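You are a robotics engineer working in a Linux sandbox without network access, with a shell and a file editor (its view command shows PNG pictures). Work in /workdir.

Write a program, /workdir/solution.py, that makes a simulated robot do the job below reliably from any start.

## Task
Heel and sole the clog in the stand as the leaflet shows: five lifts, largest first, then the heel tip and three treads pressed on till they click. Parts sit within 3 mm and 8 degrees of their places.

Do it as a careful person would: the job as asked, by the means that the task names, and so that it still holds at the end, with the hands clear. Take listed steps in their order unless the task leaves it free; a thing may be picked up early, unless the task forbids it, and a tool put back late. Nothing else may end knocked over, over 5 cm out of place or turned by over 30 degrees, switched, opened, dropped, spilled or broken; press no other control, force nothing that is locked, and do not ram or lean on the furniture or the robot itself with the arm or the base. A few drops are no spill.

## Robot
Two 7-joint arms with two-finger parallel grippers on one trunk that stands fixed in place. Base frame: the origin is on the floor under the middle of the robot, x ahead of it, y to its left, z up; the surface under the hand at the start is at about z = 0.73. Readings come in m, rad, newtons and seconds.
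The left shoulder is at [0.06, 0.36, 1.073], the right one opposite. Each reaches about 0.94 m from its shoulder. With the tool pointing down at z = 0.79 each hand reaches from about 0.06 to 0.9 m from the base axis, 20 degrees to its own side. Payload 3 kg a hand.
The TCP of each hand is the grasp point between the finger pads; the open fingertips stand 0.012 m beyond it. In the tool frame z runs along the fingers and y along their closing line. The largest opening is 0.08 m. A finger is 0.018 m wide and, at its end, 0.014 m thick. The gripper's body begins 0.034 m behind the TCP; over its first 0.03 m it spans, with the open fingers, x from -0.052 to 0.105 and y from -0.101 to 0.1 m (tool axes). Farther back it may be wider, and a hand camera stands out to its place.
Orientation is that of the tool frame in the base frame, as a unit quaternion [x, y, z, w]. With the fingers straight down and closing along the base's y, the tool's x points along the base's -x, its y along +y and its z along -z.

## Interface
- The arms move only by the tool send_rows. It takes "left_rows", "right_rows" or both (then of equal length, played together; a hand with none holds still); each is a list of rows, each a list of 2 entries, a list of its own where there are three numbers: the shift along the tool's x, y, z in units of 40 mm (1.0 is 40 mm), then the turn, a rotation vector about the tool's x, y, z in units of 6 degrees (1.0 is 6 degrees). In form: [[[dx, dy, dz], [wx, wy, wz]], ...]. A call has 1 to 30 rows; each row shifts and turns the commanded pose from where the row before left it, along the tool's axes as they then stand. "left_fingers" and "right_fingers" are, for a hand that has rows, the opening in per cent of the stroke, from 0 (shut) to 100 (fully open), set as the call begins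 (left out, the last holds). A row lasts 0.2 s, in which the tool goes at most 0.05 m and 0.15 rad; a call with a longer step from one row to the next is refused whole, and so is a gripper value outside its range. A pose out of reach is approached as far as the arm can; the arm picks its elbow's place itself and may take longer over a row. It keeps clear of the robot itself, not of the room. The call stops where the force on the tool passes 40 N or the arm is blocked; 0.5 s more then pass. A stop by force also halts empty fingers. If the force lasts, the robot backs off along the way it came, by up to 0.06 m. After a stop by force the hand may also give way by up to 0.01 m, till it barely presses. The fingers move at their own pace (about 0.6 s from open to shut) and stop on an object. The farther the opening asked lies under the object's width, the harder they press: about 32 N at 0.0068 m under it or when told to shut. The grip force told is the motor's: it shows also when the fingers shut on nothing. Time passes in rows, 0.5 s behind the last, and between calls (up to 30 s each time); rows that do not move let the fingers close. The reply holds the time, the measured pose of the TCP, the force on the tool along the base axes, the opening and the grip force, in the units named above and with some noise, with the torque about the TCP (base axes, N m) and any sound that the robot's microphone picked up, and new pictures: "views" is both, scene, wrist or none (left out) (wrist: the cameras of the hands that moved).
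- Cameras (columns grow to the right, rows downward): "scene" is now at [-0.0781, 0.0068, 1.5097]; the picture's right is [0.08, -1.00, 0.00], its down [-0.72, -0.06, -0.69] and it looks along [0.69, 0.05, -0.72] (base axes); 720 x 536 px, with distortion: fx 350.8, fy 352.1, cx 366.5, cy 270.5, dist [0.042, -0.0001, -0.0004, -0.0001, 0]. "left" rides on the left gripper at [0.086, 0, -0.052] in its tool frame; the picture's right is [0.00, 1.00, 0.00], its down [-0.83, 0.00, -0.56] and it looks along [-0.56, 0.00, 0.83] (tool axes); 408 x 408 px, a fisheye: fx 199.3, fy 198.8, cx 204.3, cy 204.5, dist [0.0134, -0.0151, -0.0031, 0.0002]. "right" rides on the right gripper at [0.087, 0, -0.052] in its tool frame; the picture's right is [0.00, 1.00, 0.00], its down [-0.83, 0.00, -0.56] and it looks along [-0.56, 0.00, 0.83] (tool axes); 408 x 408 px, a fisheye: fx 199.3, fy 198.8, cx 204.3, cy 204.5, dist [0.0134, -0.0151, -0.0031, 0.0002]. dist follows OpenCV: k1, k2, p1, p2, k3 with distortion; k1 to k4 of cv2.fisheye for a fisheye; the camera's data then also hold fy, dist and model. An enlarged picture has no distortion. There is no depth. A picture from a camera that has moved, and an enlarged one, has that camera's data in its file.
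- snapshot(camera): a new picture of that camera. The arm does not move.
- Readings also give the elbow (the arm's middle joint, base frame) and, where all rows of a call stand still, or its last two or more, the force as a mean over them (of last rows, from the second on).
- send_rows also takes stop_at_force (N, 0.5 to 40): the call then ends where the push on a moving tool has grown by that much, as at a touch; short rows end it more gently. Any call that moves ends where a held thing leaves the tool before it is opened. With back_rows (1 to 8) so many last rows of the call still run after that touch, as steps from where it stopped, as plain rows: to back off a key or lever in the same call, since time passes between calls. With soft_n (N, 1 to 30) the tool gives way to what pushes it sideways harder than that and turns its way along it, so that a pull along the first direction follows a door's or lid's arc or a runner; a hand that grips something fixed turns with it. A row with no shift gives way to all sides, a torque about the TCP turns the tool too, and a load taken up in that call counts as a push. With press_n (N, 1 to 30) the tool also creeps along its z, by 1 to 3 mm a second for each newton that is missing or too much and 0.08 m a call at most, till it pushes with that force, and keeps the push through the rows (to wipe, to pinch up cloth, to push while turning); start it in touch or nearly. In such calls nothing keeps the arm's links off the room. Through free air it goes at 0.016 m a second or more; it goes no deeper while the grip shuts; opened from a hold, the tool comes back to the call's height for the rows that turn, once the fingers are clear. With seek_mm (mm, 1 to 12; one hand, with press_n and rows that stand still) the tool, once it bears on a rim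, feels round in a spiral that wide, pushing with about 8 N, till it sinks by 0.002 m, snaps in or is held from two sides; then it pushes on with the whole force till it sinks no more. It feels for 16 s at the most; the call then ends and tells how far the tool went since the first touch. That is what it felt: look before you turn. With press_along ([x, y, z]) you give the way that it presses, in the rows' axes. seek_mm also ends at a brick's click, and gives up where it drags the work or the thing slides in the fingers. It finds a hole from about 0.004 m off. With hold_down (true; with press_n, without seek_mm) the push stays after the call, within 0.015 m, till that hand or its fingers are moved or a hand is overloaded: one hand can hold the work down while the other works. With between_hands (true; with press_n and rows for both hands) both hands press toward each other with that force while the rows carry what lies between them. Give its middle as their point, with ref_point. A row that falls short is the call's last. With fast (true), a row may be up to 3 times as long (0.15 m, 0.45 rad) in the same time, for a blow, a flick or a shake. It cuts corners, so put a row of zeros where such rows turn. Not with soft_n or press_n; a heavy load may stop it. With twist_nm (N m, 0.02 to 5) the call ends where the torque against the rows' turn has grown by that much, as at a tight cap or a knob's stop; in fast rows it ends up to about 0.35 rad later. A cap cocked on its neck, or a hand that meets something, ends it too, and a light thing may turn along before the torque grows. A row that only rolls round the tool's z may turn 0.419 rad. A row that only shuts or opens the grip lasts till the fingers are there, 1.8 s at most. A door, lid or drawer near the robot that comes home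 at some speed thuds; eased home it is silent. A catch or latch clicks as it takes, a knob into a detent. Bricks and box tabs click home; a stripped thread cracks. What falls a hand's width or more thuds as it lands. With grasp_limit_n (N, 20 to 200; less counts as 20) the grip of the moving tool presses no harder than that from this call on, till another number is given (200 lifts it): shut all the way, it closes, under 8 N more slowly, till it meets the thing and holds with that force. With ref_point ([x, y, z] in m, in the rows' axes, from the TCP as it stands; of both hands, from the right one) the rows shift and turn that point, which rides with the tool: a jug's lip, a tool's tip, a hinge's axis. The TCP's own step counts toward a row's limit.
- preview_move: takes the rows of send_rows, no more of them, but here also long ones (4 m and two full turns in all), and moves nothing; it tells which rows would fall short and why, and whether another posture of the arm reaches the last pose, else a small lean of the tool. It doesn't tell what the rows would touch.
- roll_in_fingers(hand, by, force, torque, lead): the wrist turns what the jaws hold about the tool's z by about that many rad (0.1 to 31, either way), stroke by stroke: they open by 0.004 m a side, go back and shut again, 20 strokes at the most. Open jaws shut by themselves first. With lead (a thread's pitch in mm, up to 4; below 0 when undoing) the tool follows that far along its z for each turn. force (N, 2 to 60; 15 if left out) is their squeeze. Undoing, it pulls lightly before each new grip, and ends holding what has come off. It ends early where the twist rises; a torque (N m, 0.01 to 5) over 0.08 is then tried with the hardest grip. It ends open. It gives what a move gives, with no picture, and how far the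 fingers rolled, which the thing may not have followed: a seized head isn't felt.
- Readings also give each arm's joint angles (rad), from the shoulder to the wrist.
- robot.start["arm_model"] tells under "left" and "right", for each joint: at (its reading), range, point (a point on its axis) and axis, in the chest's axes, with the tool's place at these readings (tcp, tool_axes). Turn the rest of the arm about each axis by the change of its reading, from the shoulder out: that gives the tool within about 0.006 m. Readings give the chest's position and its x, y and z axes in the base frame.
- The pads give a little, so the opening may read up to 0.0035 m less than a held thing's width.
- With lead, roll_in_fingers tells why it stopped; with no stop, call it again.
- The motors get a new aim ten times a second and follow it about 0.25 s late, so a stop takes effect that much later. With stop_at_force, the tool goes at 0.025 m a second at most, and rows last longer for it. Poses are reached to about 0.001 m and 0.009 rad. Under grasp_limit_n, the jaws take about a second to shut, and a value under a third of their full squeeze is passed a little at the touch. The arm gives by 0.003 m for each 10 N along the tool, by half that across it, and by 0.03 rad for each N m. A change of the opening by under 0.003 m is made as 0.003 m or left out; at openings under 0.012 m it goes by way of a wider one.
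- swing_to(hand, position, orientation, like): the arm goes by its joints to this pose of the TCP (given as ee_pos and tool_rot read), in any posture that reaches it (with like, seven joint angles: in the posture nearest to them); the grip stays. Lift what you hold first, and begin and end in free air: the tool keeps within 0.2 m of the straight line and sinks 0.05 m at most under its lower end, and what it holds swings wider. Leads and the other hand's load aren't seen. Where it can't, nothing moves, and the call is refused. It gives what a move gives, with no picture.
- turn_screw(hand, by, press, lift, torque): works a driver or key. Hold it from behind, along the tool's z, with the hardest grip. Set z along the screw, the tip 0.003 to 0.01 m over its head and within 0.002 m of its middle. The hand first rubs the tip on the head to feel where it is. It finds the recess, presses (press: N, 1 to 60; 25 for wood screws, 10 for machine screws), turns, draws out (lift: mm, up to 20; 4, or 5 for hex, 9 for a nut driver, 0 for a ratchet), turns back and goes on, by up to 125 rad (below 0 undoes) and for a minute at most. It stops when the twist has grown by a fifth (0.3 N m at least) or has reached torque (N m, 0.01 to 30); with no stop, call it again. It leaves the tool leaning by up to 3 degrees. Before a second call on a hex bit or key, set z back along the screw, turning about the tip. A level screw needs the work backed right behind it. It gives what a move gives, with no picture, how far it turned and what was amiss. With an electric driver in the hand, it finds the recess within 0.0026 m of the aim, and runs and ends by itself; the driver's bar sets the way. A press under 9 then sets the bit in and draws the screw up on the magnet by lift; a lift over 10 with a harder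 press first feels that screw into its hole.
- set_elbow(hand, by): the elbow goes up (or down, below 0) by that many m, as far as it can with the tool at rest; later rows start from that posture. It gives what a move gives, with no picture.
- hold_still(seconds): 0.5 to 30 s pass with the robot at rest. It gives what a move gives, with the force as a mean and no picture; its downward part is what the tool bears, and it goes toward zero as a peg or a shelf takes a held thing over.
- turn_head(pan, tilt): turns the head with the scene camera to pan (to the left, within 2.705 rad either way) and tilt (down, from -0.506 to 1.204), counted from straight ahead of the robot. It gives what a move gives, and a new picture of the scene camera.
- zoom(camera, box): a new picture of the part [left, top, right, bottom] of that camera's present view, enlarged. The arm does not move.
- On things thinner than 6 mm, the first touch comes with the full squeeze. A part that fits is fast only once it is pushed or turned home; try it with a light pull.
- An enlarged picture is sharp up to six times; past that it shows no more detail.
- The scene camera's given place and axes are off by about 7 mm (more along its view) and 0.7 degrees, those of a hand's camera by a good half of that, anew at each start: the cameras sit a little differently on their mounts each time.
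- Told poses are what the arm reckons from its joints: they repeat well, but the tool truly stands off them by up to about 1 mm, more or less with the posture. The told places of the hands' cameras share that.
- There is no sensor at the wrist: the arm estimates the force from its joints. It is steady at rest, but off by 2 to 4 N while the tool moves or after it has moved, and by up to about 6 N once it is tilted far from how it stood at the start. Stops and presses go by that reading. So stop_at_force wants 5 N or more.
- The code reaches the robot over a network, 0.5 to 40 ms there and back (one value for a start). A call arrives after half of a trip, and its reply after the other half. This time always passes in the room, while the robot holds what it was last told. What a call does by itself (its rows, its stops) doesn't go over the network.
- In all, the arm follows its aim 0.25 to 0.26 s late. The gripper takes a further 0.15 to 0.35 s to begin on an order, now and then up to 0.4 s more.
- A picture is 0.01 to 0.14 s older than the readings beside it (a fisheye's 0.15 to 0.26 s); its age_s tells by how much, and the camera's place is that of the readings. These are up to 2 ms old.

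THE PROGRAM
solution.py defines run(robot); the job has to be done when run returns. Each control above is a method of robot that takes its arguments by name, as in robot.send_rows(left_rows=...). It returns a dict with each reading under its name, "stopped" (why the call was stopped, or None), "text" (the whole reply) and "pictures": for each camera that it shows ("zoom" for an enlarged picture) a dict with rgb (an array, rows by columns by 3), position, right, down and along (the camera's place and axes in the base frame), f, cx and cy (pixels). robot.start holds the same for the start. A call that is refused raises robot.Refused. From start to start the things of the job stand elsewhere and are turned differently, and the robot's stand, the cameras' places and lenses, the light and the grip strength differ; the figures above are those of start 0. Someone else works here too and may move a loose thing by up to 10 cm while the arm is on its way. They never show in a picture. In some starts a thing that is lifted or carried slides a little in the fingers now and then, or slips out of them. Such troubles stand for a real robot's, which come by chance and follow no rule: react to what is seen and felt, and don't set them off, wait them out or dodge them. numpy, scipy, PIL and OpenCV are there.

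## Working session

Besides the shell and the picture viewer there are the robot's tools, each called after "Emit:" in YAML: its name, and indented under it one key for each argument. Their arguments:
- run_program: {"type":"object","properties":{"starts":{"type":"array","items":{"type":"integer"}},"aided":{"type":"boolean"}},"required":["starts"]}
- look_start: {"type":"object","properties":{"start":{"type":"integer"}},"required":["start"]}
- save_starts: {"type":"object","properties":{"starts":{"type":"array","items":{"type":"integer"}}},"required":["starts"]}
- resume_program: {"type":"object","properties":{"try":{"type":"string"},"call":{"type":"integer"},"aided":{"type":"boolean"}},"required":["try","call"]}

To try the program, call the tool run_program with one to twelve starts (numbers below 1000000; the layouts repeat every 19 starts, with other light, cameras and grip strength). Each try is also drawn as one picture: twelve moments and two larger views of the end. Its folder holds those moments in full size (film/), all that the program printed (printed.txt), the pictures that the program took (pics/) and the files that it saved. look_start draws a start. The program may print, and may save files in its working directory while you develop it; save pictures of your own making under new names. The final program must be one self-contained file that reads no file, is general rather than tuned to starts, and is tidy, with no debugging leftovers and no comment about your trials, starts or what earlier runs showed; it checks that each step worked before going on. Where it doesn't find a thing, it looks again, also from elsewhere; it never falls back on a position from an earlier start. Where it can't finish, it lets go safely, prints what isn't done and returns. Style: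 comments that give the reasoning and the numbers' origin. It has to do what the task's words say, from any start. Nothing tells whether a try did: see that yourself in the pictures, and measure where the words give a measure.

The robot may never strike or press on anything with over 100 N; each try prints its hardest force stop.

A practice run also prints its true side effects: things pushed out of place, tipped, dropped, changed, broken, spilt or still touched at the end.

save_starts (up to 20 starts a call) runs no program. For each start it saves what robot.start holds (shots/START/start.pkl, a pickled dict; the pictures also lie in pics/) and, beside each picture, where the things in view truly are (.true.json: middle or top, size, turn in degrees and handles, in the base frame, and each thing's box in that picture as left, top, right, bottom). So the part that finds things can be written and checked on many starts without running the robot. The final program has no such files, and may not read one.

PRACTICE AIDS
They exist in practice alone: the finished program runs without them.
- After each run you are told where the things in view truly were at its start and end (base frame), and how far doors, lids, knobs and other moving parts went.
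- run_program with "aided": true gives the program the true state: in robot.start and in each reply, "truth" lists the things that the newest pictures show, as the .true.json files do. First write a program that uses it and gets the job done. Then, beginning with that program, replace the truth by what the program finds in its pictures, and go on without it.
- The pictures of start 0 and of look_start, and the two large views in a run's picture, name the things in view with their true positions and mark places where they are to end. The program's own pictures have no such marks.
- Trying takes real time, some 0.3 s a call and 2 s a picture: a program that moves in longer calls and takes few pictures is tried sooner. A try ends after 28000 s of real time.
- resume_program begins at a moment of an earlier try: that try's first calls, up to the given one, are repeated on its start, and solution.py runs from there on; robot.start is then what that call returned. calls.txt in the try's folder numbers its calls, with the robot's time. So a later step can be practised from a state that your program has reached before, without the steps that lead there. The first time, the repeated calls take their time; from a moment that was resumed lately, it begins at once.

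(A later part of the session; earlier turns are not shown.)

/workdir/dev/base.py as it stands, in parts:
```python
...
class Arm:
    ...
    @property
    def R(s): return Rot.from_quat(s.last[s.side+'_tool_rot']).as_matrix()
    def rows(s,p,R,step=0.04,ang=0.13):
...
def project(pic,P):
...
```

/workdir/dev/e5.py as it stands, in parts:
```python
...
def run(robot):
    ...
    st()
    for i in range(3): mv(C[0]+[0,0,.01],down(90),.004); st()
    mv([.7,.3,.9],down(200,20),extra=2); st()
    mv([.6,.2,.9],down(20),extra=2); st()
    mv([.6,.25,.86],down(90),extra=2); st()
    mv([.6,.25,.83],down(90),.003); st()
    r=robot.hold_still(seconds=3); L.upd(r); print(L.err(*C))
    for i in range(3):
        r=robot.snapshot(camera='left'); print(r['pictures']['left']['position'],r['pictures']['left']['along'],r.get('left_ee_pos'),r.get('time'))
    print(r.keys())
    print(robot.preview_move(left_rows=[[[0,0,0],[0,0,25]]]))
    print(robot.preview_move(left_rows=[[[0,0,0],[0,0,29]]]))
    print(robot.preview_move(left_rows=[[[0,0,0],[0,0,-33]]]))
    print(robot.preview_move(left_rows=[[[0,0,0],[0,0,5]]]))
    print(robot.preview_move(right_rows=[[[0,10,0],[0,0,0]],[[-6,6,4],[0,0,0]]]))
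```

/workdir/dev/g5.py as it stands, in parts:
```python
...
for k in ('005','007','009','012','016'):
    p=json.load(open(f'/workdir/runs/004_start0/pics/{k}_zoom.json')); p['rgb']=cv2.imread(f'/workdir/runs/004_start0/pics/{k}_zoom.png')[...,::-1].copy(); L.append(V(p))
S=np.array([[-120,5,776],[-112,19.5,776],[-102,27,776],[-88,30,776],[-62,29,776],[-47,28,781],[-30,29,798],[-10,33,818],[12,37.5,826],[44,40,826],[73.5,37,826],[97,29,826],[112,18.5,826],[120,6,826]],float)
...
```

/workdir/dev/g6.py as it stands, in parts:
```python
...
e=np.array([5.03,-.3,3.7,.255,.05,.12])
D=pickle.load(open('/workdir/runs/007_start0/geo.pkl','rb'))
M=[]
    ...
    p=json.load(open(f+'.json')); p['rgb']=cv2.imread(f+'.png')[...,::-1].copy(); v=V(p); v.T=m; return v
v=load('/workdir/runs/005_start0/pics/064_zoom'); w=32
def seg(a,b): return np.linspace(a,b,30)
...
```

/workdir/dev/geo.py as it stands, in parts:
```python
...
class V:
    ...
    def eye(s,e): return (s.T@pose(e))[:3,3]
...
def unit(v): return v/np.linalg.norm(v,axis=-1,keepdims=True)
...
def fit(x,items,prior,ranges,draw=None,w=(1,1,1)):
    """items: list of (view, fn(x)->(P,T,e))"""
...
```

View /workdir/pics/m.png

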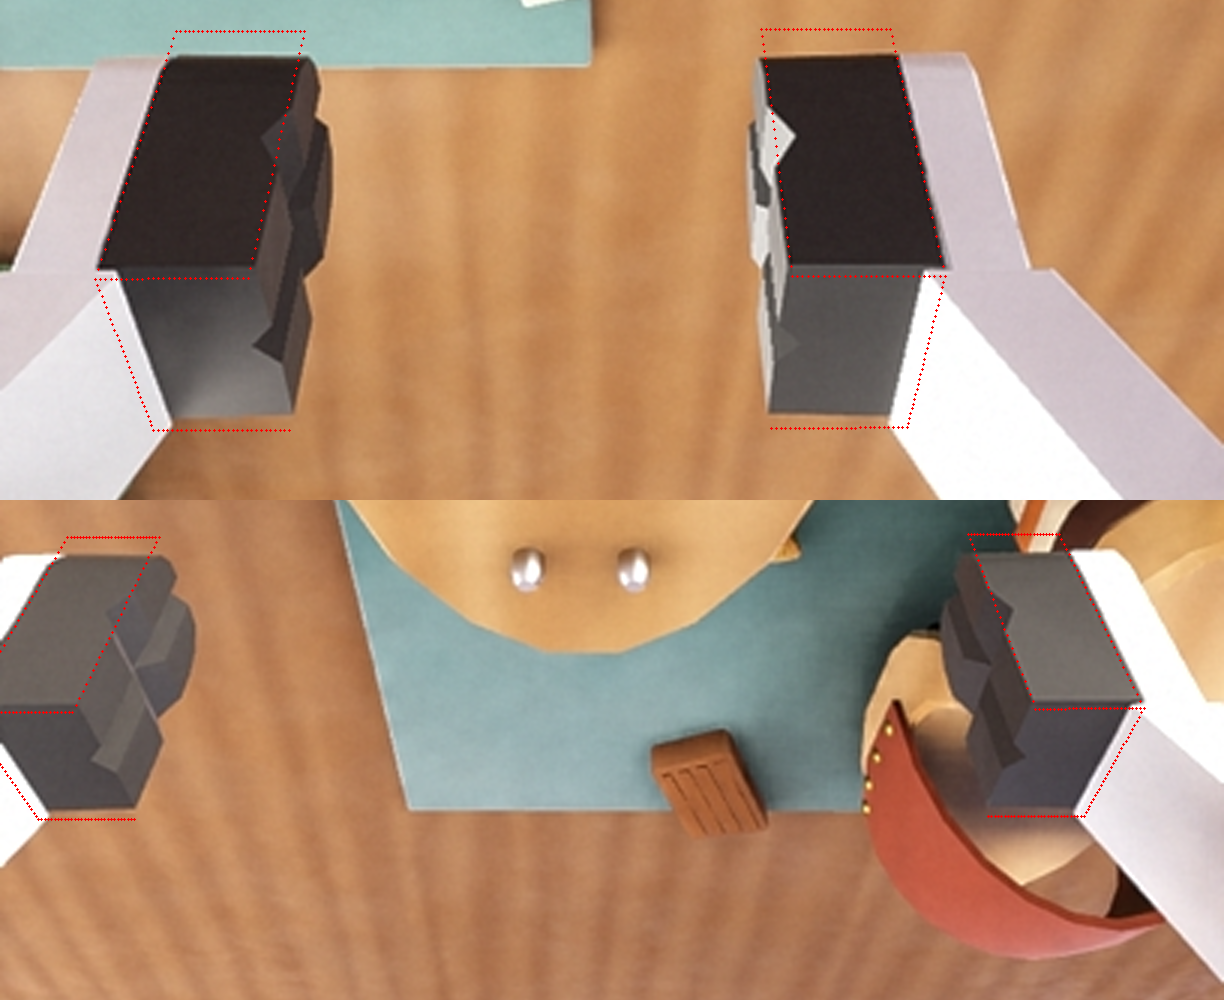

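```bash
cd /workdir/dev; cat > g7.py <<'E'
from geo import *
import json,glob
np.set_printoptions(precision=2,suppress=True,linewidth=160)
e=np.array([5.03,-.3,3.7,.255,.05,.12])
D=pickle.load(open('/workdir/runs/007_start0/geo.pkl','rb'))
M=[]
for n,s,p,tp,tR in D:
    T=np.eye(4);T[:3,:3]=tR;T[:3,3]=tp*1000; M.append((s,np.linalg.inv(T)@V(p).T))
print(np.std([b[:3,3] for a,b in M if a=='left'],0),np.std([b[:3,3] for a,b in M if a=='right'],0))
for s in range(0,19,3):
    st=pickle.load(open(f'/workdir/shots/{s}/start.pkl','rb')); o=[]
    for side in('left','right'):
        T=np.eye(4);T[:3,:3]=Rot.from_quat(st[side+'_tool_rot']).as_matrix();T[:3,3]=np.array(st[side+'_ee_pos'])*1000
        m=np.linalg.inv(T)@V(st['pictures'][side]).T; o+=[m[:3,3],m[:3,2]*100,st['pictures'][side]['f'],st['pictures'][side]['cx']]
    print(s,*o)
mm={s:np.mean([b for a,b in M if a==s],0) for s in('left','right')}
def load(f,s='left'):
    p=json.load(open(f+'.json')); p['rgb']=cv2.imread(f+'.png')[...,::-1].copy(); v=V(p); v.T=mm[s]; return v
def mk(w,e):
    def fn(x):
        P=[];T=[]
        for k in(-1,1):
            y=lambda a:k*(w/2+a)
            for a,b in [((7,y(1.5),x[0]),(7,y(7.5),x[0])),((9,y(x[1]),8),(9,y(x[1]),-4)),((-9,y(1.5),x[2]),(-9,y(6.5),x[2])),((7,y(x[3]),x[2]),(-7,y(x[3]),x[2])),((9,y(x[4]),8),(9,y(x[4]),-4))]:
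                P.append(np.linspace(a,b,8)); T.append(np.tile(unit(np.subtract(b,a)),(8,1)))
        return np.vstack(P),np.vstack(T),e
    return fn
x0=np.array([11.3,9,-5.3,7.7,14.])
R='/workdir/runs/'
for items in ([(load(R+'005_start0/pics/064_zoom'),mk(32,e))],[(load(R+f'004_start0/pics/{k}_zoom'),mk(80,e)) for k in('005','007','009','012','016')],[(load(R+f'008_start0/pics/{k}_zoom'),mk(57.2,e)) for k in('018','024','029','035')],[(load(R+f'008_start0/pics/{k}_zoom','right'),mk(53.8,np.array([1.94,4.45,3.06,-.93,-.09,.28]))) for k in('067','078','084')]):
    x,m,ims=fit(x0,items,(x0,np.ones(5)),[6,4,3,3]); print(x,m)
E
python3 g7.py
```

```text
[0.17 0.16 0.17] [0.36 0.34 0.21]
0 [ 86.4   -0.17 -53.2 ] [-56.13   0.04  82.76] 199.3 204.3 [ 87.   -0.2 -52.3] [-56.12   0.09  82.77] 199.3 204.3
3 [ 86.31   0.1  -53.23] [-56.21  -0.01  82.7 ] 199.3 204.3 [ 86.2    0.53 -52.67] [-56.01   0.07  82.84] 199.3 204.3
6 [ 86.5   0.2 -52.6] [-56.25  -0.14  82.68] 199.3 204.3 [ 86.2   0.3 -52.4] [-56.26  -0.12  82.67] 199.3 204.3
9 [ 86.29  -0.21 -53.07] [-56.17   0.02  82.74] 199.3 204.3 [ 86.4  -0.2 -52.5] [-56.22  -0.04  82.7 ] 199.3 204.3
12 [ 86.4   0.  -52.9] [-56.19   0.04  82.72] 199.3 204.3 [ 86.01   0.36 -52.23] [-56.21   0.05  82.7 ] 199.3 204.3
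15 [ 86.6   0.2 -53.1] [-56.27  -0.01  82.66] 199.3 204.3 [ 87.    0.2 -52.5] [-56.22   0.01  82.7 ] 199.3 204.3
18 [ 86.3  -0.1 -52.8] [-56.26  -0.1   82.67] 199.3 204.3 [ 86.1  -0.4 -52.4] [-56.21  -0.08  82.7 ] 199.3 204.3
[11.41  9.21 -5.15  8.07 14.16] 0.2300689826672141
[11.41  9.39 -5.12  8.62 14.39] 0.1658763009483965
[11.46  9.43 -5.11  8.48 14.35] 0.17219978070056766
[11.45  9.83 -5.35  8.83 14.8 ] 0.256182387229648
```

```bash
cd /workdir/dev; cat > g8.py <<'E'
from geo import *
np.set_printoptions(precision=2,suppress=True,linewidth=160)
D=pickle.load(open('/workdir/runs/007_start0/geo.pkl','rb'))
a=np.radians(34.2); Rm=np.array([[0,-np.cos(a),-np.sin(a)],[1,0,0],[0,-np.sin(a),np.cos(a)]])
for side in('left','right'):
    A=[];b=[]
    for n,s,p,tp,tR in D:
        if s!=side: continue
        v=V(p); Rt=v.T[:3,:3]@Rm.T; d=v.T[:3,3]-tp*1000
        print(side[0],n[:6],(Rt.T@d),np.degrees(Rot.from_matrix(Rt@tR.T).as_rotvec()),round(np.degrees(np.arctan2(Rt[1,0],Rt[0,0])))) if len(A)%3==0 else 0
        A.append(np.c_[Rt,np.eye(3)[:,:2]]); b.append(d)
    x=np.linalg.lstsq(np.vstack(A),np.concatenate(b),rcond=None)[0]; print(x,np.std(np.vstack(A)@x-np.concatenate(b)))
E
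python3 g8.py
```

```text
l larges [ 86.46   0.04 -53.1 ] [ 0.02  0.07 -0.  ] 180
l larges [ 86.43   0.13 -53.12] [ 0.11  0.06 -0.07] -110
l medium [ 86.38  -0.01 -53.25] [ 0.04  0.   -0.09] 110
l black  [ 86.32  -0.12 -53.01] [ 0.03  0.01 -0.05] -180
l pins [ 86.45  -0.1  -52.91] [ 0.06  0.08 -0.  ] 90
l pins [ 86.28  -0.3  -52.77] [-0.01 -0.03  0.02] 135
l pins [ 86.52   0.04 -53.05] [ 0.07 -0.04  0.04] -135
l pins [ 86.48  -0.   -53.26] [ 0.07  0.08 -0.02] -90
l studs [ 86.37   0.11 -53.35] [ 0.09  0.07 -0.09] -135
l clog [ 86.56   0.15 -53.35] [ 0.05 -0.02 -0.03] 180
l studs [ 86.36  -0.06 -52.97] [ 0.04  0.14 -0.06] 90
[ 86.36   0.01 -53.11  -0.05  -0.06] 0.14302028802749858
r ball t [ 87.68  -0.16 -52.61] [0.02 0.09 0.04] 180
r ball t [ 87.53   0.05 -52.27] [ 0.09  0.05 -0.07] -110
r front  [ 86.87  -0.73 -52.01] [ 0.07  0.07 -0.09] 110
r toe pl [ 87.48  -0.33 -51.96] [ 0.04 -0.02 -0.04] 180
r studs [ 87.29   0.27 -52.32] [ 0.1  -0.01 -0.03] -90
r studs [ 87.17  -0.54 -52.03] [ 0.02  0.08 -0.1 ] 135
[ 87.03  -0.05 -52.25  -0.5   -0.3 ] 0.1549465022943939
```

```bash
cd /workdir; df -h . | tail -1; mkdir -p src
cat > src/a_geometry.py <<'E'
"""Heel and sole a clog: five lifts over the two heel pins, then heel tip and treads pressed home.

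Lengths are in mm and angles in degrees; metres appear only in the calls to the robot.

The holes clear the pins by 0.4 mm, while a hand camera is mounted several mm off. So each hand
camera is first calibrated against its own finger pads and the clog. Every thing is then located
by fitting the contour of its measured shape to the edges in a picture, and a held part and its
place on the clog are measured by the same camera just before they are joined.
"""
import itertools

import cv2
import numpy as np
from numpy.lib.stride_tricks import sliding_window_view
from scipy.spatial import ConvexHull
from scipy.spatial.transform import Rotation

UP = np.array([0.0, 0.0, 1.0])
inverse = np.linalg.inv


class Trouble(Exception):
    """A step did not work."""


# ---------------------------------------------------------------------------------------------
# Poses (4 x 4 matrices) and convex solids
# ---------------------------------------------------------------------------------------------

def pose(x=0.0, y=0.0, z=0.0, about_x=0.0, about_y=0.0, yaw=0.0):
    """A shift and a turn; the three angles are a rotation vector."""
    matrix = np.eye(4)
    matrix[:3, :3] = cv2.Rodrigues(np.radians([about_x, about_y, yaw], dtype=float))[0]
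    matrix[:3, 3] = x, y, z
    return matrix


def difference(start, end):
    """The six numbers for which start @ pose(*numbers) is end."""
    step = inverse(start) @ end
    return np.r_[step[:3, 3], Rotation.from_matrix(step[:3, :3]).as_rotvec(degrees=True)]


def apart(first, second):
    """Distance and angle between two poses."""
    step = difference(first, second)
    return np.linalg.norm(step[:3]), np.linalg.norm(step[3:])


def apply(matrix, points):
    return np.asarray(points, float) @ matrix[:3, :3].T + matrix[:3, 3]


def unit(vectors):
    return vectors / (np.linalg.norm(vectors, axis=-1, keepdims=True) + 1e-12)


def wrap(angle):
    return (angle + 180.0) % 360.0 - 180.0


def yaw_of(matrix):
    """Heading of a pose, taken from its y axis, which a leaning hand keeps level."""
    forward = np.cross(matrix[:3, 1], UP) * np.sign(matrix[2, 2])
    return np.degrees(np.arctan2(forward[1], forward[0]))


def tilt_of(matrix):
    return np.degrees(np.arccos(min(1.0, abs(matrix[2, 2]))))


def at_height(matrix, z):
    return pose(z=z - matrix[2, 3]) @ matrix


def hand_down(x, y, z, yaw, lean=0.0):
    """A tool pose with the fingers down and the camera toward yaw; lean lifts the camera."""
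    return pose(x, y, z, yaw=yaw) @ pose(about_x=180) @ pose(about_y=lean)


def box(xs, ys, zs):
    return np.array(list(itertools.product(xs, ys, zs)), float)


class Solid:
    """The convex hull of some points."""

    def __init__(self, corners):
        hull = ConvexHull(corners)
        self.corners = hull.points[hull.vertices]
        self.planes = np.unique(hull.equations.round(4), axis=0)

    def hides(self, eye, points, margin):
        """Which points lie in or behind the solid, grown by margin, as seen from eye."""
        at_eye = self.planes[:, :3] @ eye + self.planes[:, 3] - margin
        at_end = points @ self.planes[:, :3].T + self.planes[:, 3] - margin
        fall = at_eye - at_end
        crossing = at_eye / np.where(abs(fall) < 1e-9, 1e-9, fall)
        enter = np.where(fall > -1e-9, crossing, 0.0).max(axis=1)
        leave = np.where(fall > -1e-9, 1.0, crossing).min(axis=1)
        return np.maximum(enter, 0.0) < np.minimum(leave, 1.0)


def hidden(eye, points, blockers):
    """Which points are hidden from eye by any of the blockers: (solid, its pose, margin)."""
    result = np.zeros(len(points), bool)
    for solid, where, margin in blockers:
        back = inverse(where)
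        result |= solid.hides(apply(back, eye), apply(back, points), margin)
    return result


E
cat > src/b_shapes.py <<'E'
# ---------------------------------------------------------------------------------------------
# The kit and the hand, as measured in enlarged pictures. A shape's contour(eye) gives points
# and tangents, in the shape's own frame, along which an eye sees edges.
# ---------------------------------------------------------------------------------------------

TABLE_Z = 730.0                     # given, roughly; the height of the clog then corrects it
MAT_THICK = 6.0
THICK = 10.0                        # of every part
SEAT_Z, SOLE_Z = 40.0, 90.0         # heel seat and forepart over the mat
PIN_TOP, STUD_TOP = 96.0, 95.0
PINS_X = (-96.0, -78.0)             # the clog's x runs from its middle toward the toe
HEEL_X = -89.0                      # centre of the round back of every lift
STUDS = ((28.0, 13.0), (62.0, 17.0), (96.0, 8.0))       # x and half spacing of each pair
HOLE_RADIUS, PIN_RADIUS, PIN_END_RADIUS = 2.87, 2.46, 1.29

FINGER_TIP = 12.0                   # given: the fingertips stand this far beyond the TCP
PALM = 34.0                         # given: the gripper's body begins this far behind it
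STROKE = 80.0


def circle(centre, radius, degrees):
    """Points and tangents of a level arc."""
    out = np.c_[np.cos(np.radians(degrees)), np.sin(np.radians(degrees)), np.zeros(len(degrees))]
    return np.asarray(centre) + radius * out, np.cross(UP, out)


def segment(start, end, count):
    start, end = np.asarray(start, float), np.asarray(end, float)
    return np.linspace(start, end, count), np.tile(unit(end - start), (count, 1))


def join(pieces):
    return tuple(np.concatenate(column) for column in zip(*pieces))


def rounded_outline(arcs, spacing=1.6):
    """Points and tangents round a chain of arcs (x, y, radius, from, to) joined by straights."""
    curves = []
    for x, y, radius, start, end in arcs:
        count = max(2, int(np.radians(end - start) * radius / spacing) + 1)
        curves.append(circle((x, y, 0), radius, np.linspace(start, end, count)))
    pieces = []
    for curve, following in zip(curves, curves[1:] + curves[:1]):
        start, end = curve[0][-1], following[0][0]
        points, tangents = segment(start, end, int(np.linalg.norm(end - start) / spacing) + 1)
        pieces += [curve, (points[1:-1], tangents[1:-1])]
    return join(pieces)


def grazing_normal(points, tangents, eye):
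    """The outward surface normal at which the line of sight just grazes an edge."""
    normal = unit(np.cross(tangents, eye - points))
    return normal * np.sign(np.sum(normal * np.cross(tangents, UP), axis=1))[:, None]


class Part:
    """A flat part. Its frame lies on its underside, with x toward the toe once it is mounted."""

    def __init__(self, name, arcs, height, bevel, holes, seat, grips):
        self.name, self.height, self.bevel = name, height, bevel
        self.holes = holes                      # x of the holes that go right through
        self.seat = seat                        # its pose on the clog
        self.grips = grips                      # (x of the TCP, yaw of the hand) for mounting it
        self.rim, self.tangents = rounded_outline(arcs)
        self.outward = np.cross(self.tangents, UP)
        self.middle = (self.rim.min(axis=0) + self.rim.max(axis=0)) / 2
        self.radius = np.linalg.norm(self.rim, axis=1).max()
        self.plane_z = height
        self.solid = Solid(np.r_[self.rim[::2], self.rim[::2] + height * UP])

    def contour(self, eye):
        # The silhouette runs along the foot of the sides that face the eye, along the top of
        # the others, and straight up where the two meet.
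        facing = np.sum((eye - self.rim) * self.outward, axis=1) > 0
        core = self.rim - self.bevel * self.outward
        core[:, 2] = np.where(facing, self.bevel, self.height - self.bevel)
        pieces = [(core + self.bevel * grazing_normal(core, self.tangents, eye), self.tangents)]
        for index in np.flatnonzero(facing != np.roll(facing, 1)):
            sight = unit((eye - self.rim[index]) * [1, 1, 0])
            side = np.cross(sight, UP)
            side *= np.sign(side @ self.outward[index])
            foot = self.rim[np.argmax(self.rim @ side)] if abs(side @ self.outward[index]) > 0.9 \
                else self.rim[index]
            slant = np.linalg.norm((eye - foot)[:2]) / np.linalg.norm(eye - foot)
            if slant > 0.4:
                pieces.append(segment(foot + 2.5 * UP, foot + (self.height - 2.5) * UP, 4))
        for x in self.holes:
            pieces.append(circle((x, 0, self.height), HOLE_RADIUS, np.arange(0, 360, 30)))
        return join(pieces)


def heel_part(name, layer):
    """Lifts and tip are D-shaped, share their flat front and lose 2 mm of radius per layer."""
    radius, front, bevel = 28.95 - 2 * layer, 25.9, 0.6
    arcs = [(0, 0, radius, 90, 270), (front - bevel, bevel - radius, bevel, 270, 360),
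            (front - bevel, radius - bevel, bevel, 0, 90)]
    holes = [x - HEEL_X for x in PINS_X] if layer < 5 else []
    # Across, the 18 mm pads just lie on the straight sides; lengthwise they take both ends.
    grips = [(8.0, 0), (8.0, 180), ((front - radius) / 2, 90), ((front - radius) / 2, 270)]
    seat = pose(HEEL_X, 0, SEAT_Z + layer * THICK)
    return Part(name, arcs, 9.95, bevel, holes, seat, grips)


def tread(name, x, rear_width, front_width, yaws):
    """Treads are trapezoids, 30 mm long, with round corners and their sockets half way along."""
    corner = 3.0
    slope = np.arctan2(rear_width - front_width, 60.0)
    inner_x = 15.0 - corner
    middle = (rear_width + front_width) / 4 - corner / np.cos(slope)
    rear, front, angle = middle + inner_x * np.tan(slope), middle - inner_x * np.tan(slope), np.degrees(slope)
    arcs = [(inner_x, front, corner, 0, 90 - angle), (-inner_x, rear, corner, 90 - angle, 180),
            (-inner_x, -rear, corner, 180, 270 + angle), (inner_x, -front, corner, 270 + angle, 360)]
    return Part(name, arcs, 9.5, 0.85, [], pose(x, 0, SOLE_Z), [(0.0, yaw) for yaw in yaws])


HEEL_PARTS = [heel_part(name, layer) for layer, name in enumerate(
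    ["largest lift", "large lift", "medium lift", "small lift", "smallest lift", "heel tip"])]
# The leaflet puts the treads on in one step. The two that taper strongly are held by their
# parallel ends, so they go first, while there is still room for a finger between them.
TREADS = [tread("toe plate", STUDS[2][0], 49.9, 28.0, (90, 270)),
          tread("ball tread", STUDS[0][0], 46.0, 58.1, (90, 270)),
          tread("front tread", STUDS[1][0], 58.0, 52.0, (0, 180))]
PARTS = HEEL_PARTS + TREADS


class Clog:
    """The clog as it lies in its stand. Its frame is on the mat, under its middle."""

    # x, half width and height of the upturned face; a 2 mm chamfer runs along its sides.
    STATIONS = np.array([
        (-120, 6.7, 40), (-112.3, 18.8, 40), (-102, 26, 40), (-88, 29.1, 40), (-61, 28.1, 40),
        (-45.2, 27.1, 45.8), (-27.2, 28.1, 61.7), (-3, 33.4, 86.1), (11.8, 36.1, 90),
        (44.3, 39, 90), (74.1, 36.3, 90), (97.7, 28.2, 90), (112, 18, 90), (120, 6.1, 90)], float)
    plane_z = (SEAT_Z + SOLE_Z) / 2
    radius = 125.0

    def __init__(self):
        corners = np.r_[self.STATIONS * [1, -1, 1], self.STATIONS[::-1]]
        pieces = []
        for start, end in zip(corners, np.roll(corners, -1, axis=0)):
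            count = max(3, int(np.linalg.norm(end - start) / 3.5))
            points, tangents = segment(start, end, count + 2)
            pieces.append((points[1:-1], tangents[1:-1]))
        self.rim, self.tangents = join(pieces)
        self.shoulder = self.rim + 2.0 * (np.sign(self.rim) * [0, 1, 0] - UP)
        self.outward = unit(np.cross(self.tangents, UP))
        self.posts = [(x, 0.0, SEAT_Z, PIN_TOP) for x in PINS_X]
        self.posts += [(x, side * y, SOLE_Z, STUD_TOP) for x, y in STUDS for side in (-1, 1)]
        self.body = [self.slab(self.STATIONS[first:last]) for first, last in ((0, 5), (4, 7), (6, 9), (8, 14))]
        # The stand: foot plate, heel rest with its stops, toe rest with its stops; then the strap.
        self.stand = [Solid(box((-135, 135), (-45, 45), (0, 9))),
                      Solid(box((-128, -68), (-38, 38), (0, 36))),
                      Solid(box((76, 128), (-45, 45), (0, 78))),
                      Solid(box((15, 76), (-45, 45), (30, 80)))]

    @staticmethod
    def slab(stations):
        top = np.r_[stations, stations * [1, -1, 1]]
        return Solid(np.r_[top, top - 18 * UP])

    def contour(self, eye):
        # The sides that face the eye end among straps and stops, so only the others are used.
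        far = np.sum(unit(eye - self.rim) * self.outward, axis=1) < 0.03
        normal = grazing_normal(self.rim, self.tangents, eye)
        outer = np.sum((self.shoulder - self.rim) * normal, axis=1) > 0
        pieces = [(np.where(outer[:, None], self.shoulder, self.rim)[far], self.tangents[far])]
        for x, y, foot, top in self.posts:
            pieces.append(circle((x, y, top), PIN_END_RADIUS, np.arange(0, 360, 45)))
            side = PIN_RADIUS * unit(np.cross(eye - [x, y, 0], UP))
            count = 14 if foot == SEAT_Z else 2
            for flank in (side, -side):
                pieces.append(segment(flank + [x, y, foot + 1], flank + [x, y, top - 2.5], count))
        points, tangents = join(pieces)
        seen = ~hidden(eye, points, [(solid, np.eye(4), -0.7) for solid in self.body[2:]])
        return points[seen], tangents[seen]


CLOG = Clog()


def pad_edges(opening):
    """Straight edges of the black pads and their white backing, in the tool frame."""
    edges = [((7, 1.5, 11.42), (7, 7.5, 11.42)), ((-9, 1.5, -5.12), (-9, 6.5, -5.12)),
             ((9, 9.4, 8), (9, 9.4, -4)), ((9, 14.35, 8), (9, 14.35, -4)),
             ((7, 8.5, -5.12), (-7, 8.5, -5.12))]
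    shift = np.array([0, opening / 2, 0])
    return join([segment((start + shift) * [1, side, 1], (end + shift) * [1, side, 1], 6)
                 for start, end in edges for side in (-1, 1)])


PAD = Solid(box((-9, 9), (0, 14.5), (-5.5, FINGER_TIP)))
FINGER = Solid(np.r_[box((-9, 9), (8, 16), (-5,)), box((-11, 11), (14, 27), (-22, -PALM))])
HAND_BODY = Solid(box((-20, 20), (-101, 101), (-PALM, -100)))


def hand_blockers(tool, opening):
    """What hides things from the hand's own camera."""
    jaws = [tool @ pose(yaw=yaw) @ pose(y=opening / 2) for yaw in (0, 180)]
    return [(solid, jaw, 0.8) for jaw in jaws for solid in (PAD, FINGER)] + [(HAND_BODY, tool, 1.0)]


E
python3 - <<'E'
import pickle,json,cv2,numpy as np
np.set_printoptions(precision=1,suppress=True,linewidth=160)
import sys; sys.path.insert(0,'dev')
from base import project
for s in range(19):
    st=pickle.load(open(f'shots/{s}/start.pkl','rb'))
    T={t['name']:t for c in ['scene','left','right'] for t in json.load(open(f'shots/{s}/pics/000_{c}.true.json'))['things']}
    if 'unfinished wooden clog' not in T: continue
    c=np.array(T['unfinished wooden clog']['centre'])*[1,1,0]; o=[]
    for cam in('scene','left','right'):
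        p=st['pictures'][cam]; lab=cv2.cvtColor(cv2.GaussianBlur(p['rgb'],(0,0),1.5).astype(np.float32)/255,cv2.COLOR_RGB2Lab)
        for pts in ([[a,b,.736] for a in(-.03,.02,.05) for b in (.16,.25,.3,-.16,-.25)],[[a,b,.73] for a in(-.2,-.15) for b in (-.2,-.1,0,.1,.2)]):
            u=project(p,c+pts).round().astype(int); u=u[(u.min(1)>0)&(u[:,0]<lab.shape[1])&(u[:,1]<lab.shape[0])]
            o.append(np.median(lab[u[:,1],u[:,0]],0).round().astype(int).tolist())
    print(s,*o)
E
```

```text
/dev/vda        252G  1.5G   80G   2% /
0 [29, -9, 1] [42, 17, 26] [58, -14, -1] [57, 14, 31] [45, -12, 0] [64, 16, 33]
1 [30, -7, -5] [37, 13, 20] [68, -8, -6] [70, 18, 32] [43, -8, -4] [42, 14, 21]
2 [30, -9, -3] [38, 13, 23] [53, -9, -1] [54, 16, 29] [50, -10, 0] [48, 16, 26]
3 [33, -6, -4] [36, 14, 20] [48, -5, -5] [50, 19, 27] [40, -9, -2] [46, 17, 26]
4 [38, -10, -1] [43, 16, 25] [44, -11, -2] [45, 18, 27] [43, -11, 1] [44, 15, 26]
5 [27, -7, -4] [31, 14, 19] [27, -5, -1] [31, 17, 22] [37, -6, -4] [34, 16, 20]
6 [24, -7, -4] [27, 12, 16] [38, -7, -6] [43, 15, 22] [36, -8, -5] [44, 15, 22]
7 [31, -7, 2] [37, 18, 26] [40, -10, 2] [42, 19, 29] [34, -8, 1] [39, 16, 25]
8 [34, -8, 0] [37, 17, 25] [47, -8, 1] [46, 18, 29] [43, -10, 0] [28, 12, 16]
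9 [26, -8, -2] [29, 12, 20] [37, -11, -2] [42, 15, 26] [30, -9, -2] [34, 12, 21]
10 [22, -5, -7] [28, 11, 15] [30, -9, -8] [34, 11, 17] [27, -6, -8] [31, 11, 16]
12 [24, -6, -7] [26, 11, 15] [25, -5, -8] [29, 13, 15] [25, -5, -3] [25, 13, 16]
13 [22, -6, -5] [28, 12, 16] [32, -9, -11] [35, 8, 14] [32, -7, -6] [31, 10, 16]
14 [25, -6, -5] [33, 12, 18] [41, -12, -5] [45, 15, 24] [37, -9, -4] [40, 15, 20]
15 [27, -7, -2] [30, 14, 21] [28, -9, -1] [34, 16, 23] [30, -5, -1] [30, 17, 22]
16 [28, -6, -4] [30, 13, 19] [36, -3, -4] [36, 14, 20] [37, -7, -4] [39, 17, 23]
17 [28, -6, -6] [37, 13, 18] [37, -8, -4] [38, 15, 23] [32, -6, -6] [31, 14, 18]
18 [24, -8, 0] [31, 13, 21] [36, -10, 2] [42, 20, 29] [41, -10, -1] [44, 16, 26]
```

```bash
cd /workdir; cat > src/c_vision.py <<'E'
# ---------------------------------------------------------------------------------------------
# Pictures, and fitting shapes to them
# ---------------------------------------------------------------------------------------------

def camera_pose(picture):
    matrix = np.eye(4)
    axes = np.array([picture["right"], picture["down"], picture["along"]], float).T
    matrix[:3, :3] = Rotation.from_matrix(axes).as_matrix()
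    matrix[:3, 3] = 1000 * np.asarray(picture["position"], float)
    return matrix


def project(lens, camera, points):
    """Pixels of points, for a pinhole, radially distorting or fisheye lens."""
    local = apply(inverse(camera), points)
    sideways = np.hypot(local[:, 0], local[:, 1]) + 1e-9
    if lens.get("model") == "fisheye":
        angle = np.minimum(np.arctan2(sideways, local[:, 2]), 1.5)
        radius = angle * np.polyval(np.r_[lens["dist"][::-1], 1], angle ** 2)
    else:
        radius = np.minimum(sideways / np.maximum(local[:, 2], 1e-3), 5.0)
        if lens.get("model") == "radial":
            radius = radius * (1 + lens["dist"][0] * radius ** 2)
    focal = [lens["f"], lens.get("fy", lens["f"])]
    return local[:, :2] * (radius / sideways)[:, None] * focal + [lens["cx"], lens["cy"]]


def sample(image, pixels):
    return cv2.remap(image, pixels.astype(np.float32), None, cv2.INTER_LINEAR,
                     borderMode=cv2.BORDER_REPLICATE)


def plane_grid(frame, xs, ys, z=0.0):
    """Points of a level grid in a frame, indexed [x, y]."""
    grid = np.stack(np.meshgrid(xs, ys, [z], indexing="ij"), axis=-1)[:, :, 0]
    return apply(frame, grid.reshape(-1, 3))


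class View:
    """A picture and where it was taken from. A hand's view follows that hand's calibration."""

    def __init__(self, picture, arm=None):
        self.lens, self.arm, self.told = picture, arm, camera_pose(picture)
        self.blockers = []
        if arm:
            # The camera's axes are told ten times finer than the tool's quaternion.
            self.tool = self.told @ inverse(arm.told_mount)
            self.tool[:3, 3] = arm.tool[:3, 3]
            self.opening = arm.opening
            self.blockers = hand_blockers(self.tool, arm.opening)
        lab = cv2.cvtColor(np.asarray(picture["rgb"], np.float32) / 255, cv2.COLOR_RGB2Lab)
        self.lab = cv2.GaussianBlur(lab, (0, 0), 0.8)
        self.size = np.array(lab.shape[1::-1])
        # Most of any picture is plain, so its median gradient is its grain.
        self.grain = max(0.3, np.median(np.linalg.norm(self.lab[2:] - self.lab[:-2], axis=2)) / 2)

    @property
    def camera(self):
        return self.tool @ self.arm.mount if self.arm else self.told

    @property
    def eye(self):
        return self.camera[:3, 3]

    def project(self, points):
        return project(self.lens, self.camera, points)

    def scale(self, point):
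        """Pixels per mm at a point."""
        sight = point - self.eye
        ends = self.project(np.array([point, point + unit(np.cross(self.camera[:3, 1], sight))]))
        return max(0.05, np.linalg.norm(ends[1] - ends[0]))

    def sees(self, points, blockers=None):
        """Which points are in the picture and, if blockers are given, not hidden."""
        pixels = self.project(points)
        seen = np.all((pixels > 3) & (pixels < self.size - 4), axis=1)
        if self.lens.get("model") == "fisheye":             # its corners are black
            seen &= np.linalg.norm(pixels - self.size / 2, axis=1) < 0.51 * self.size[0]
        if blockers is not None:
            seen[seen] = ~hidden(self.eye, points[seen], self.blockers + list(blockers))
        return seen


class Edges:
    """The picture's edges next to a predicted contour: one search across each of its points."""

    def __init__(self, view, points, tangents, frame, reach):
        self.view, self.points = view, points
        placed = apply(frame, points)
        at = view.project(placed)
        along = unit(view.project(placed + 0.1 * tangents @ frame[:3, :3].T) - at)
        self.normals = along[:, ::-1] * [1, -1]
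        self.scale = view.scale(placed.mean(axis=0))
        span = max(3, int(round(reach * self.scale)))
        steps = np.arange(-span - 1, span + 2)
        lines = at[:, None] + steps[:, None] * self.normals[:, None]
        profile = np.mean([sample(view.lab, lines + aside * along[:, None]) for aside in (-1, 0, 1)], axis=0)
        slope = np.linalg.norm(profile[:, 2:] - profile[:, :-2], axis=2) / 2
        before, here, after = slope[:, :-2], slope[:, 1:-1], slope[:, 2:]
        merit = here * ((here > before) & (here >= after)) * np.exp(-(steps[2:-2] / span) ** 2)
        best = (np.arange(len(points)), merit.argmax(axis=1))
        bend = np.minimum(before[best] - 2 * here[best] + after[best], -1e-6)
        offset = steps[2:-2][best[1]] + np.clip((before[best] - after[best]) / (2 * bend), -0.5, 0.5)
        self.found = at + offset[:, None] * self.normals
        self.weights = np.clip(merit[best] / view.grain / 3 - 0.5, 0, 1)
        # The shapes are known to about 0.15 mm, an edge is found to about 0.4 px.
        self.sigma = np.hypot(0.15 * self.scale, 0.4)
        self.tolerance = max(1.5, span / 3 / self.sigma)

    def misses(self, frame, camera):
        """How far the contour lies from the edges, in standard deviations."""
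        at = project(self.view.lens, camera, apply(frame, self.points))
        return np.sum((at - self.found) * self.normals, axis=1) / self.sigma


def contour_edges(view, shape, where, reach, blockers):
    """Edges for the visible contour of a shape, or None if next to nothing of it shows."""
    points, tangents = shape.contour(apply(inverse(where), view.eye))
    seen = view.sees(apply(where, points), blockers)
    return Edges(view, points[seen], tangents[seen], where, reach) if seen.sum() >= 15 else None


def adjust(misses, matches, sigmas, drift):
    """One robust Gauss-Newton step. The unknowns have already drifted from their prior values."""
    weights = np.concatenate([edges.weights for edges in matches])
    tolerance = np.concatenate([np.full(len(edges.weights), edges.tolerance) for edges in matches])
    start = misses(np.zeros(len(sigmas)))
    jacobian = np.array([(misses(step) - start) / 0.01 for step in 0.01 * np.eye(len(sigmas))]).T
    stiffness = 1 / np.square(sigmas)
    step = np.zeros(len(sigmas))
    for _ in range(8):
        # Neighbouring points err alike, so each counts as a third of a measurement.
        trust = weights / 3 / (1 + ((start + jacobian @ step) / tolerance) ** 2)
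        step = -np.linalg.solve(jacobian.T @ (jacobian * trust[:, None]) + np.diag(stiffness),
                                jacobian.T @ (trust * start) + stiffness * drift)
    return step


def agreement(matches, where):
    """The share of the visible contour that lies on an edge of the picture."""
    return float(np.mean(np.concatenate(
        [edges.weights / (1 + (edges.misses(where, edges.view.camera) / 2) ** 4) for edges in matches])))


def fit(shape, guess, views, sigmas, blockers=(), reaches=(3.0, 2.0, 1.2, 0.8)):
    """Refine a pose against the views. Returns the pose and its agreement, 0 to 1."""
    where = guess
    for reach in reaches:
        matches = [edges for view in views if (edges := contour_edges(view, shape, where, reach, blockers))]
        if not matches:
            return guess, 0.0

        def misses(step):
            moved = where @ pose(*step)
            return np.concatenate([edges.misses(moved, edges.view.camera) for edges in matches])

        where = where @ pose(*adjust(misses, matches, sigmas, difference(guess, where)))
    return where, agreement(matches, where)


DIRECTIONS = 18


def edge_maps(view, frame, half, step, z, blockers):
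    """For each direction, how well an edge runs that way on a plane seen in the view."""
    axis = np.arange(-half, half + 1) * step
    points = plane_grid(frame, axis, axis, z)
    shape = (len(axis), len(axis))
    shrink = max(1.0, step * view.scale(frame[:3, 3]))
    source = view.lab if shrink < 1.5 else cv2.GaussianBlur(view.lab, (0, 0), 0.45 * shrink)
    flat = sample(source, view.project(points).reshape(*shape, 2))
    dx, dy = (cv2.Sobel(flat, -1, *order, scale=1 / 8) for order in ((0, 1), (1, 0)))
    xx, yy, xy = (dx * dx).sum(axis=2), (dy * dy).sum(axis=2), (dx * dy).sum(axis=2)
    unseen = ~view.sees(points, blockers).reshape(shape)
    floor = 1.0 + 2 * np.median(np.sqrt(xx + yy))
    maps = []
    for angle in np.arange(DIRECTIONS) * np.pi / DIRECTIONS:
        c, s = np.cos(angle), np.sin(angle)
        along = np.sqrt(abs(c * c * xx + 2 * c * s * xy + s * s * yy))
        across = np.sqrt(abs(s * s * xx - 2 * c * s * xy + c * c * yy))
        response = np.clip((across - along) / (across + floor), 0, 1).astype(np.float32)
        response = cv2.dilate(response, np.ones((3, 3), np.uint8))
        response[unseen] = 0.3                  # what is hidden speaks neither for nor against
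        maps.append((255 * response).astype(np.uint8))
    return np.array(maps)


def search(view, shapes, frame, radius, yaws, step, blockers=()):
    """Slide and turn the shapes' contours over the plane of frame, within radius of its origin.

    Returns the best (score, shape, pose) of each shape and yaw, best first."""
    shifts = int(np.ceil(radius / step))
    margin = int((max(shape.radius for shape in shapes) + 25) / step)
    plane_z = shapes[0].plane_z
    maps = edge_maps(view, frame, shifts + margin, step, plane_z, blockers)
    windows = sliding_window_view(maps, (2 * shifts + 1,) * 2, axis=(1, 2))
    eye = apply(inverse(frame), view.eye)

    def on_plane(points):
        return (eye + (points - eye) * ((eye[2] - plane_z) / (eye[2] - points[:, 2]))[:, None])[:, :2]

    results = []
    for shape, yaw in itertools.product(shapes, yaws):
        turn = pose(yaw=yaw)
        points, tangents = shape.contour(apply(turn.T, eye))
        flat = on_plane(apply(turn, points))
        heading = on_plane(apply(turn, points + 0.1 * tangents)) - flat
        direction = np.round(np.arctan2(heading[:, 1], heading[:, 0]) / np.pi * DIRECTIONS).astype(int)
        cells = np.clip(np.round(flat / step).astype(int) + margin, 0, 2 * margin)
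        scores = windows[direction % DIRECTIONS, cells[:, 0], cells[:, 1]].sum(axis=0, dtype=np.uint32)
        best = np.array(np.unravel_index(scores.argmax(), scores.shape))
        results.append((scores.max() / 255 / len(points), shape, frame @ pose(*(best - shifts) * step, yaw=yaw)))
    return sorted(results, key=lambda result: -result[0])


def calibrate(arm, views, clog, reaches):
    """Fit a hand camera's mount, and the clog with it, to views taken with open fingers.

    The pads tie the camera to the tool; the clog, seen from several sides, shows its tilt.
    Returns the clog's pose and its agreement."""
    sigmas = np.array([5, 5, 5, 0.7, 0.7, 0.7, 20, 20, 5, 0.15, 0.15, 5])
    guess = clog
    for reach in reaches:
        pads = [Edges(view, *pad_edges(view.opening), view.tool, min(reach, 1.5))
                for view in views if view.sees(apply(view.tool, pad_edges(view.opening)[0])).all()]
        rims = [edges for view in views if (edges := contour_edges(view, CLOG, clog, reach, ()))]
        if not rims:
            return guess, 0.0

        def misses(step):
            mount, moved = arm.mount @ pose(*step[:6]), clog @ pose(*step[6:])
            return np.concatenate([edges.misses(edges.view.tool, edges.view.tool @ mount) for edges in pads]
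                                  + [edges.misses(moved, edges.view.tool @ mount) for edges in rims])

        step = adjust(misses, pads + rims, sigmas,
                      np.r_[difference(arm.told_mount, arm.mount), difference(guess, clog)])
        arm.mount, clog = arm.mount @ pose(*step[:6]), clog @ pose(*step[6:])
    return clog, agreement(rims, clog)


def find_pads(arm, views):
    """A first correction of a hand camera's mount: the shift that puts the pads on their edges."""
    points, tangents = pad_edges(views[0].opening)
    shifts = plane_grid(np.eye(4), *[np.arange(-12, 12.1, 0.75)] * 2)
    best = (-1.0, None)
    slopes = np.mean([np.square([cv2.Sobel(view.lab[:, :, 0], -1, *order) for order in ((1, 0), (0, 1))])
                      for view in views], axis=0) ** 0.25
    for depth in np.arange(-12, 12.1, 1.5):
        offsets = (shifts + depth * UP) @ arm.told_mount[:3, :3].T
        at = project(views[0].lens, arm.told_mount, (points - offsets[:, None]).reshape(-1, 3))
        at = at.reshape(len(offsets), -1, 2)
        level = abs(tangents[:, 1])             # edges along y run level in the picture
        contrast = level * (sample(slopes[1], at) - sample(slopes[0], at) / 2) + (1 - level) * sample(slopes[0], at)
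        scores = contrast.mean(axis=1)
        if scores.max() > best[0]:
            best = (scores.max(), offsets[scores.argmax()])
    arm.mount = pose(*best[1]) @ arm.told_mount


E
cat > src/d_arm.py <<'E'
# ---------------------------------------------------------------------------------------------
# The arms
# ---------------------------------------------------------------------------------------------

ROW_MM, ROW_DEGREES, ROWS_PER_CALL = 40.0, 6.0, 30      # units and limit of send_rows
STILL = [[0.0, 0.0, 0.0], [0.0, 0.0, 0.0]]


class Arm:
    """One arm with its hand camera. It keeps track of the pose that it has been commanded to."""

    def __init__(self, robot, side):
        self.robot, self.side = robot, side
        self.outward = 1 if side == "left" else -1
        self.reading = robot.start
        self.lens = robot.start["pictures"][side]
        self.aim = self.tool
        self.told_mount = inverse(self.tool) @ camera_pose(self.lens)
        self.mount = self.told_mount
        shoulder = np.add(robot.start["chest position"], robot.start["arm_model"][side]["point"][0])
        self.shoulder = 1000 * shoulder

    @property
    def tool(self):
        matrix = np.eye(4)
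        matrix[:3, :3] = Rotation.from_quat(self.reading[self.side + "_tool_rot"]).as_matrix()
        matrix[:3, 3] = 1000 * np.array(self.reading[self.side + "_ee_pos"])
        return matrix

    @property
    def opening(self):
        return 1000 * self.reading[self.side + "_grip_width"]

    def stretch(self, tool):
        """Distance from the shoulder to the wrist, which lies 207 mm up and 88 mm aside."""
        along = tool[:3, 2]
        offset = self.shoulder - (tool[:3, 3] - 207 * along)
        return np.linalg.norm(offset - 88 * unit(offset - (offset @ along) * along))

    def twist(self, tool):
        """The last joint's angle, counted from the middle of its range of 164 degrees each way."""
        bearing = np.degrees(np.arctan2(*(tool[:3, 3] - self.shoulder)[1::-1]))
        return wrap(self.outward * (yaw_of(tool) - 180 - bearing) + 45)

    def rows_through(self, poses, step, turn):
        rows, here = [], self.aim
        for there in poses:
            shift, spin = np.split(difference(here, there), 2)
            count = int(np.ceil(max(np.linalg.norm(shift) / step, np.linalg.norm(spin) / turn, 1e-6)))
            for done in range(count):
                axes = pose(0, 0, 0, *spin * done / count)[:3, :3]
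                rows.append([(shift @ axes / count / ROW_MM).tolist(), (spin / count / ROW_DEGREES).tolist()])
            here = there
        return rows

    def can_reach(self, poses):
        reply = self.robot.preview_move(**{self.side + "_rows": self.rows_through(poses, 1000, 120)})
        return "fall short" not in reply["text"]

    def send(self, rows, opening=None, **options):
        if opening is not None:
            options[self.side + "_fingers"] = float(np.clip(100 * opening / STROKE, 0, 100))
        self.reading = self.robot.send_rows(**{self.side + "_rows": rows}, **options)
        return self.reading

    def move(self, *poses, step=40.0, **options):
        """Go through the poses and come to rest. False if the arm stopped or fell short."""
        rows = self.rows_through(poses, step, 7.5) + [STILL]
        for first in range(0, len(rows), ROWS_PER_CALL):
            if self.send(rows[first:first + ROWS_PER_CALL], **options)["stopped"]:
                self.aim = self.tool
                return False
        distance, angle = apart(poses[-1], self.tool)
        arrived = distance < 3.0 and angle < 2.0
        # Friction leaves the tool a little off its aim; leaning the reckoned aim toward the
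        # reading keeps it from drifting without copying that noise.
        self.aim = poses[-1] @ pose(*0.25 * difference(poses[-1], self.tool))
        if apart(self.aim, self.tool)[0] > 10:
            self.aim = self.tool
        return arrived

    def settle(self, target):
        """Work off what friction has left between the tool and the target."""
        for _ in range(3):
            error = difference(self.tool, target)
            if np.linalg.norm(error[:3]) < 0.4 and np.linalg.norm(error[3:]) < 0.5:
                break
            self.move(self.aim @ pose(*0.8 * error))

    def grip(self, opening):
        self.send([STILL] * 6, opening)

    def look(self):
        return View(self.robot.snapshot(camera=self.side)["pictures"][self.side], self)

    def look_at(self, points, margin=8.0):
        """An enlarged view of the points and margin mm round them."""
        camera = self.tool @ self.mount
        pixels = project(self.lens, camera, points)
        size = self.lens["rgb"].shape[0]
        margin *= self.lens["f"] / np.linalg.norm(np.mean(points, axis=0) - camera[:3, 3])
        # Under a sixth of the picture shows no more detail; over two thirds it is too skewed.
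        side = int(np.clip(np.ptp(pixels, axis=0).max() + 2 * margin, size / 6, size / 1.5))
        corner = np.clip((pixels.min(axis=0) + pixels.max(axis=0) - side) / 2, 0, size - side)
        left, top = corner.astype(int).tolist()
        reply = self.robot.zoom(camera=self.side, box=[left, top, left + side, top + side])
        return View(reply["pictures"]["zoom"], self)

    def turning_path(self, start, end):
        """Poses from start to end that take the last joint the way round that its range allows."""
        swing = self.outward * (self.twist(end) - self.twist(start))
        swing += wrap(yaw_of(end) - yaw_of(start) - swing)
        rest = difference(pose(yaw=swing) @ start, end)[3:]
        count = int(abs(swing) // 45) + 1
        poses = []
        for share in np.arange(1, count + 1) / count:
            between = pose(yaw=share * swing) @ start @ pose(0, 0, 0, *share * rest)
            between[:3, 3] = (1 - share) * start[:3, 3] + share * end[:3, 3]
            poses.append(between)
        return poses


E
cat > dev/rec.py <<'E'


# ---- development wrapper: records every call --------------------------------------------------
import pickle as _pickle, cv2 as _cv2
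class _Rec:
    def __init__(s, robot):
        s._r = robot; s.Refused = robot.Refused; s._f = open('rec.pkl', 'wb'); s.start = robot.start; s.n = 0
        s._put('start', {}, robot.start)
    def _put(s, name, kw, rep):
        rep = dict(rep)
        if rep.get('pictures'):
            rep['pictures'] = {k: dict(p, rgb=_cv2.imencode('.png', p['rgb'], [_cv2.IMWRITE_PNG_COMPRESSION, 1])[1]) for k, p in rep['pictures'].items()}
        _pickle.dump((name, kw, rep), s._f); s._f.flush()
    def __getattr__(s, name):
        def call(**kw):
            rep = getattr(s._r, name)(**kw); s._put(name, kw, rep); s.n += 1
            if rep.get('stopped') or rep.get('heard'): print('   [%d] %s: stopped=%s heard=%s' % (s.n, name, (rep.get('stopped') or '')[:110], rep.get('heard')))
            return rep
        return call
_run = run
def run(robot):
    global REC
    REC = _Rec(robot)
    _run(REC)
E
cat > dev/e6.py <<'E'
def find_mat(view):
    xs, ys = np.arange(250, 1000, 4.0), np.arange(-750, 750, 4.0)
    points = plane_grid(np.eye(4), xs, ys, TABLE_Z + MAT_THICK)
    lab = sample(cv2.GaussianBlur(view.lab, (0, 0), 1.0), view.project(points).reshape(len(xs), len(ys), 2))
    teal = (lab[..., 1] < -2.5) & (lab[..., 2] < 8) & view.sees(points).reshape(lab.shape[:2])
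    teal = cv2.morphologyEx(teal.astype(np.uint8), cv2.MORPH_OPEN, np.ones((4, 4)))
    teal = cv2.morphologyEx(teal, cv2.MORPH_CLOSE, np.ones((15, 15)))
    count, labels, stats, _ = cv2.connectedComponentsWithStats(teal)
    cells = points[labels.ravel() == 1 + stats[1:, cv2.CC_STAT_AREA].argmax(), :2]
    return cv2.minAreaRect(cells.astype(np.float32))
def run(robot):
    arms=[Arm(robot,'left'),Arm(robot,'right')]
    rect=find_mat(View(robot.start['pictures']['scene'])); print(rect)
    x,y=rect[0]
    def go(a,t): 
        ok=a.move(*a.turning_path(a.aim,t)); print(a.side,ok,np.round(t[:3,3]),round(a.twist(t)),round(a.stretch(t)),a.reading[a.side+'_joint angles'][-1]) if not ok else 0
    for a in arms: go(a,hand_down(380,480*a.outward,1000,180))
    for a in arms:
        o=a.outward
        go(a,hand_down(x-20,y+o*60,1060,180)); a.look()
        for dx,dy,yaw in((-100,110,180),(-100,330,180),(-10,330,0),(-10,110,0)):
            go(a,hand_down(x+dx,y+o*dy,900,yaw)); a.look()
        c=pose(x-55,y,736,yaw=-90)
        for cx,yaw,back in ((-87,90,-40),(-87,180,-20),(62,180,-20),(62,270,-40)):
            p=apply(c,[cx,0,150]); t=hand_down(*p,yaw)@pose(x=back)
            if a.stretch(t)>700 or abs(a.twist(t))>150: continue
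            go(a,t); a.look_at(apply(c,box((cx-45,cx+45),(-40,40),(40 if cx<0 else 90,96))),0)
        go(a,hand_down(380,480*o,1000,180))
    if 0<1:
        a=arms[0]
        for x in range(780,880,10):
            t=hand_down(x,360,750,180); print(x,round(a.stretch(t)),a.can_reach([t]),end='; ')
E
cat src/a_*.py src/b_*.py src/c_*.py src/d_*.py dev/e6.py dev/rec.py > solution.py
```

```text
(no output)
```

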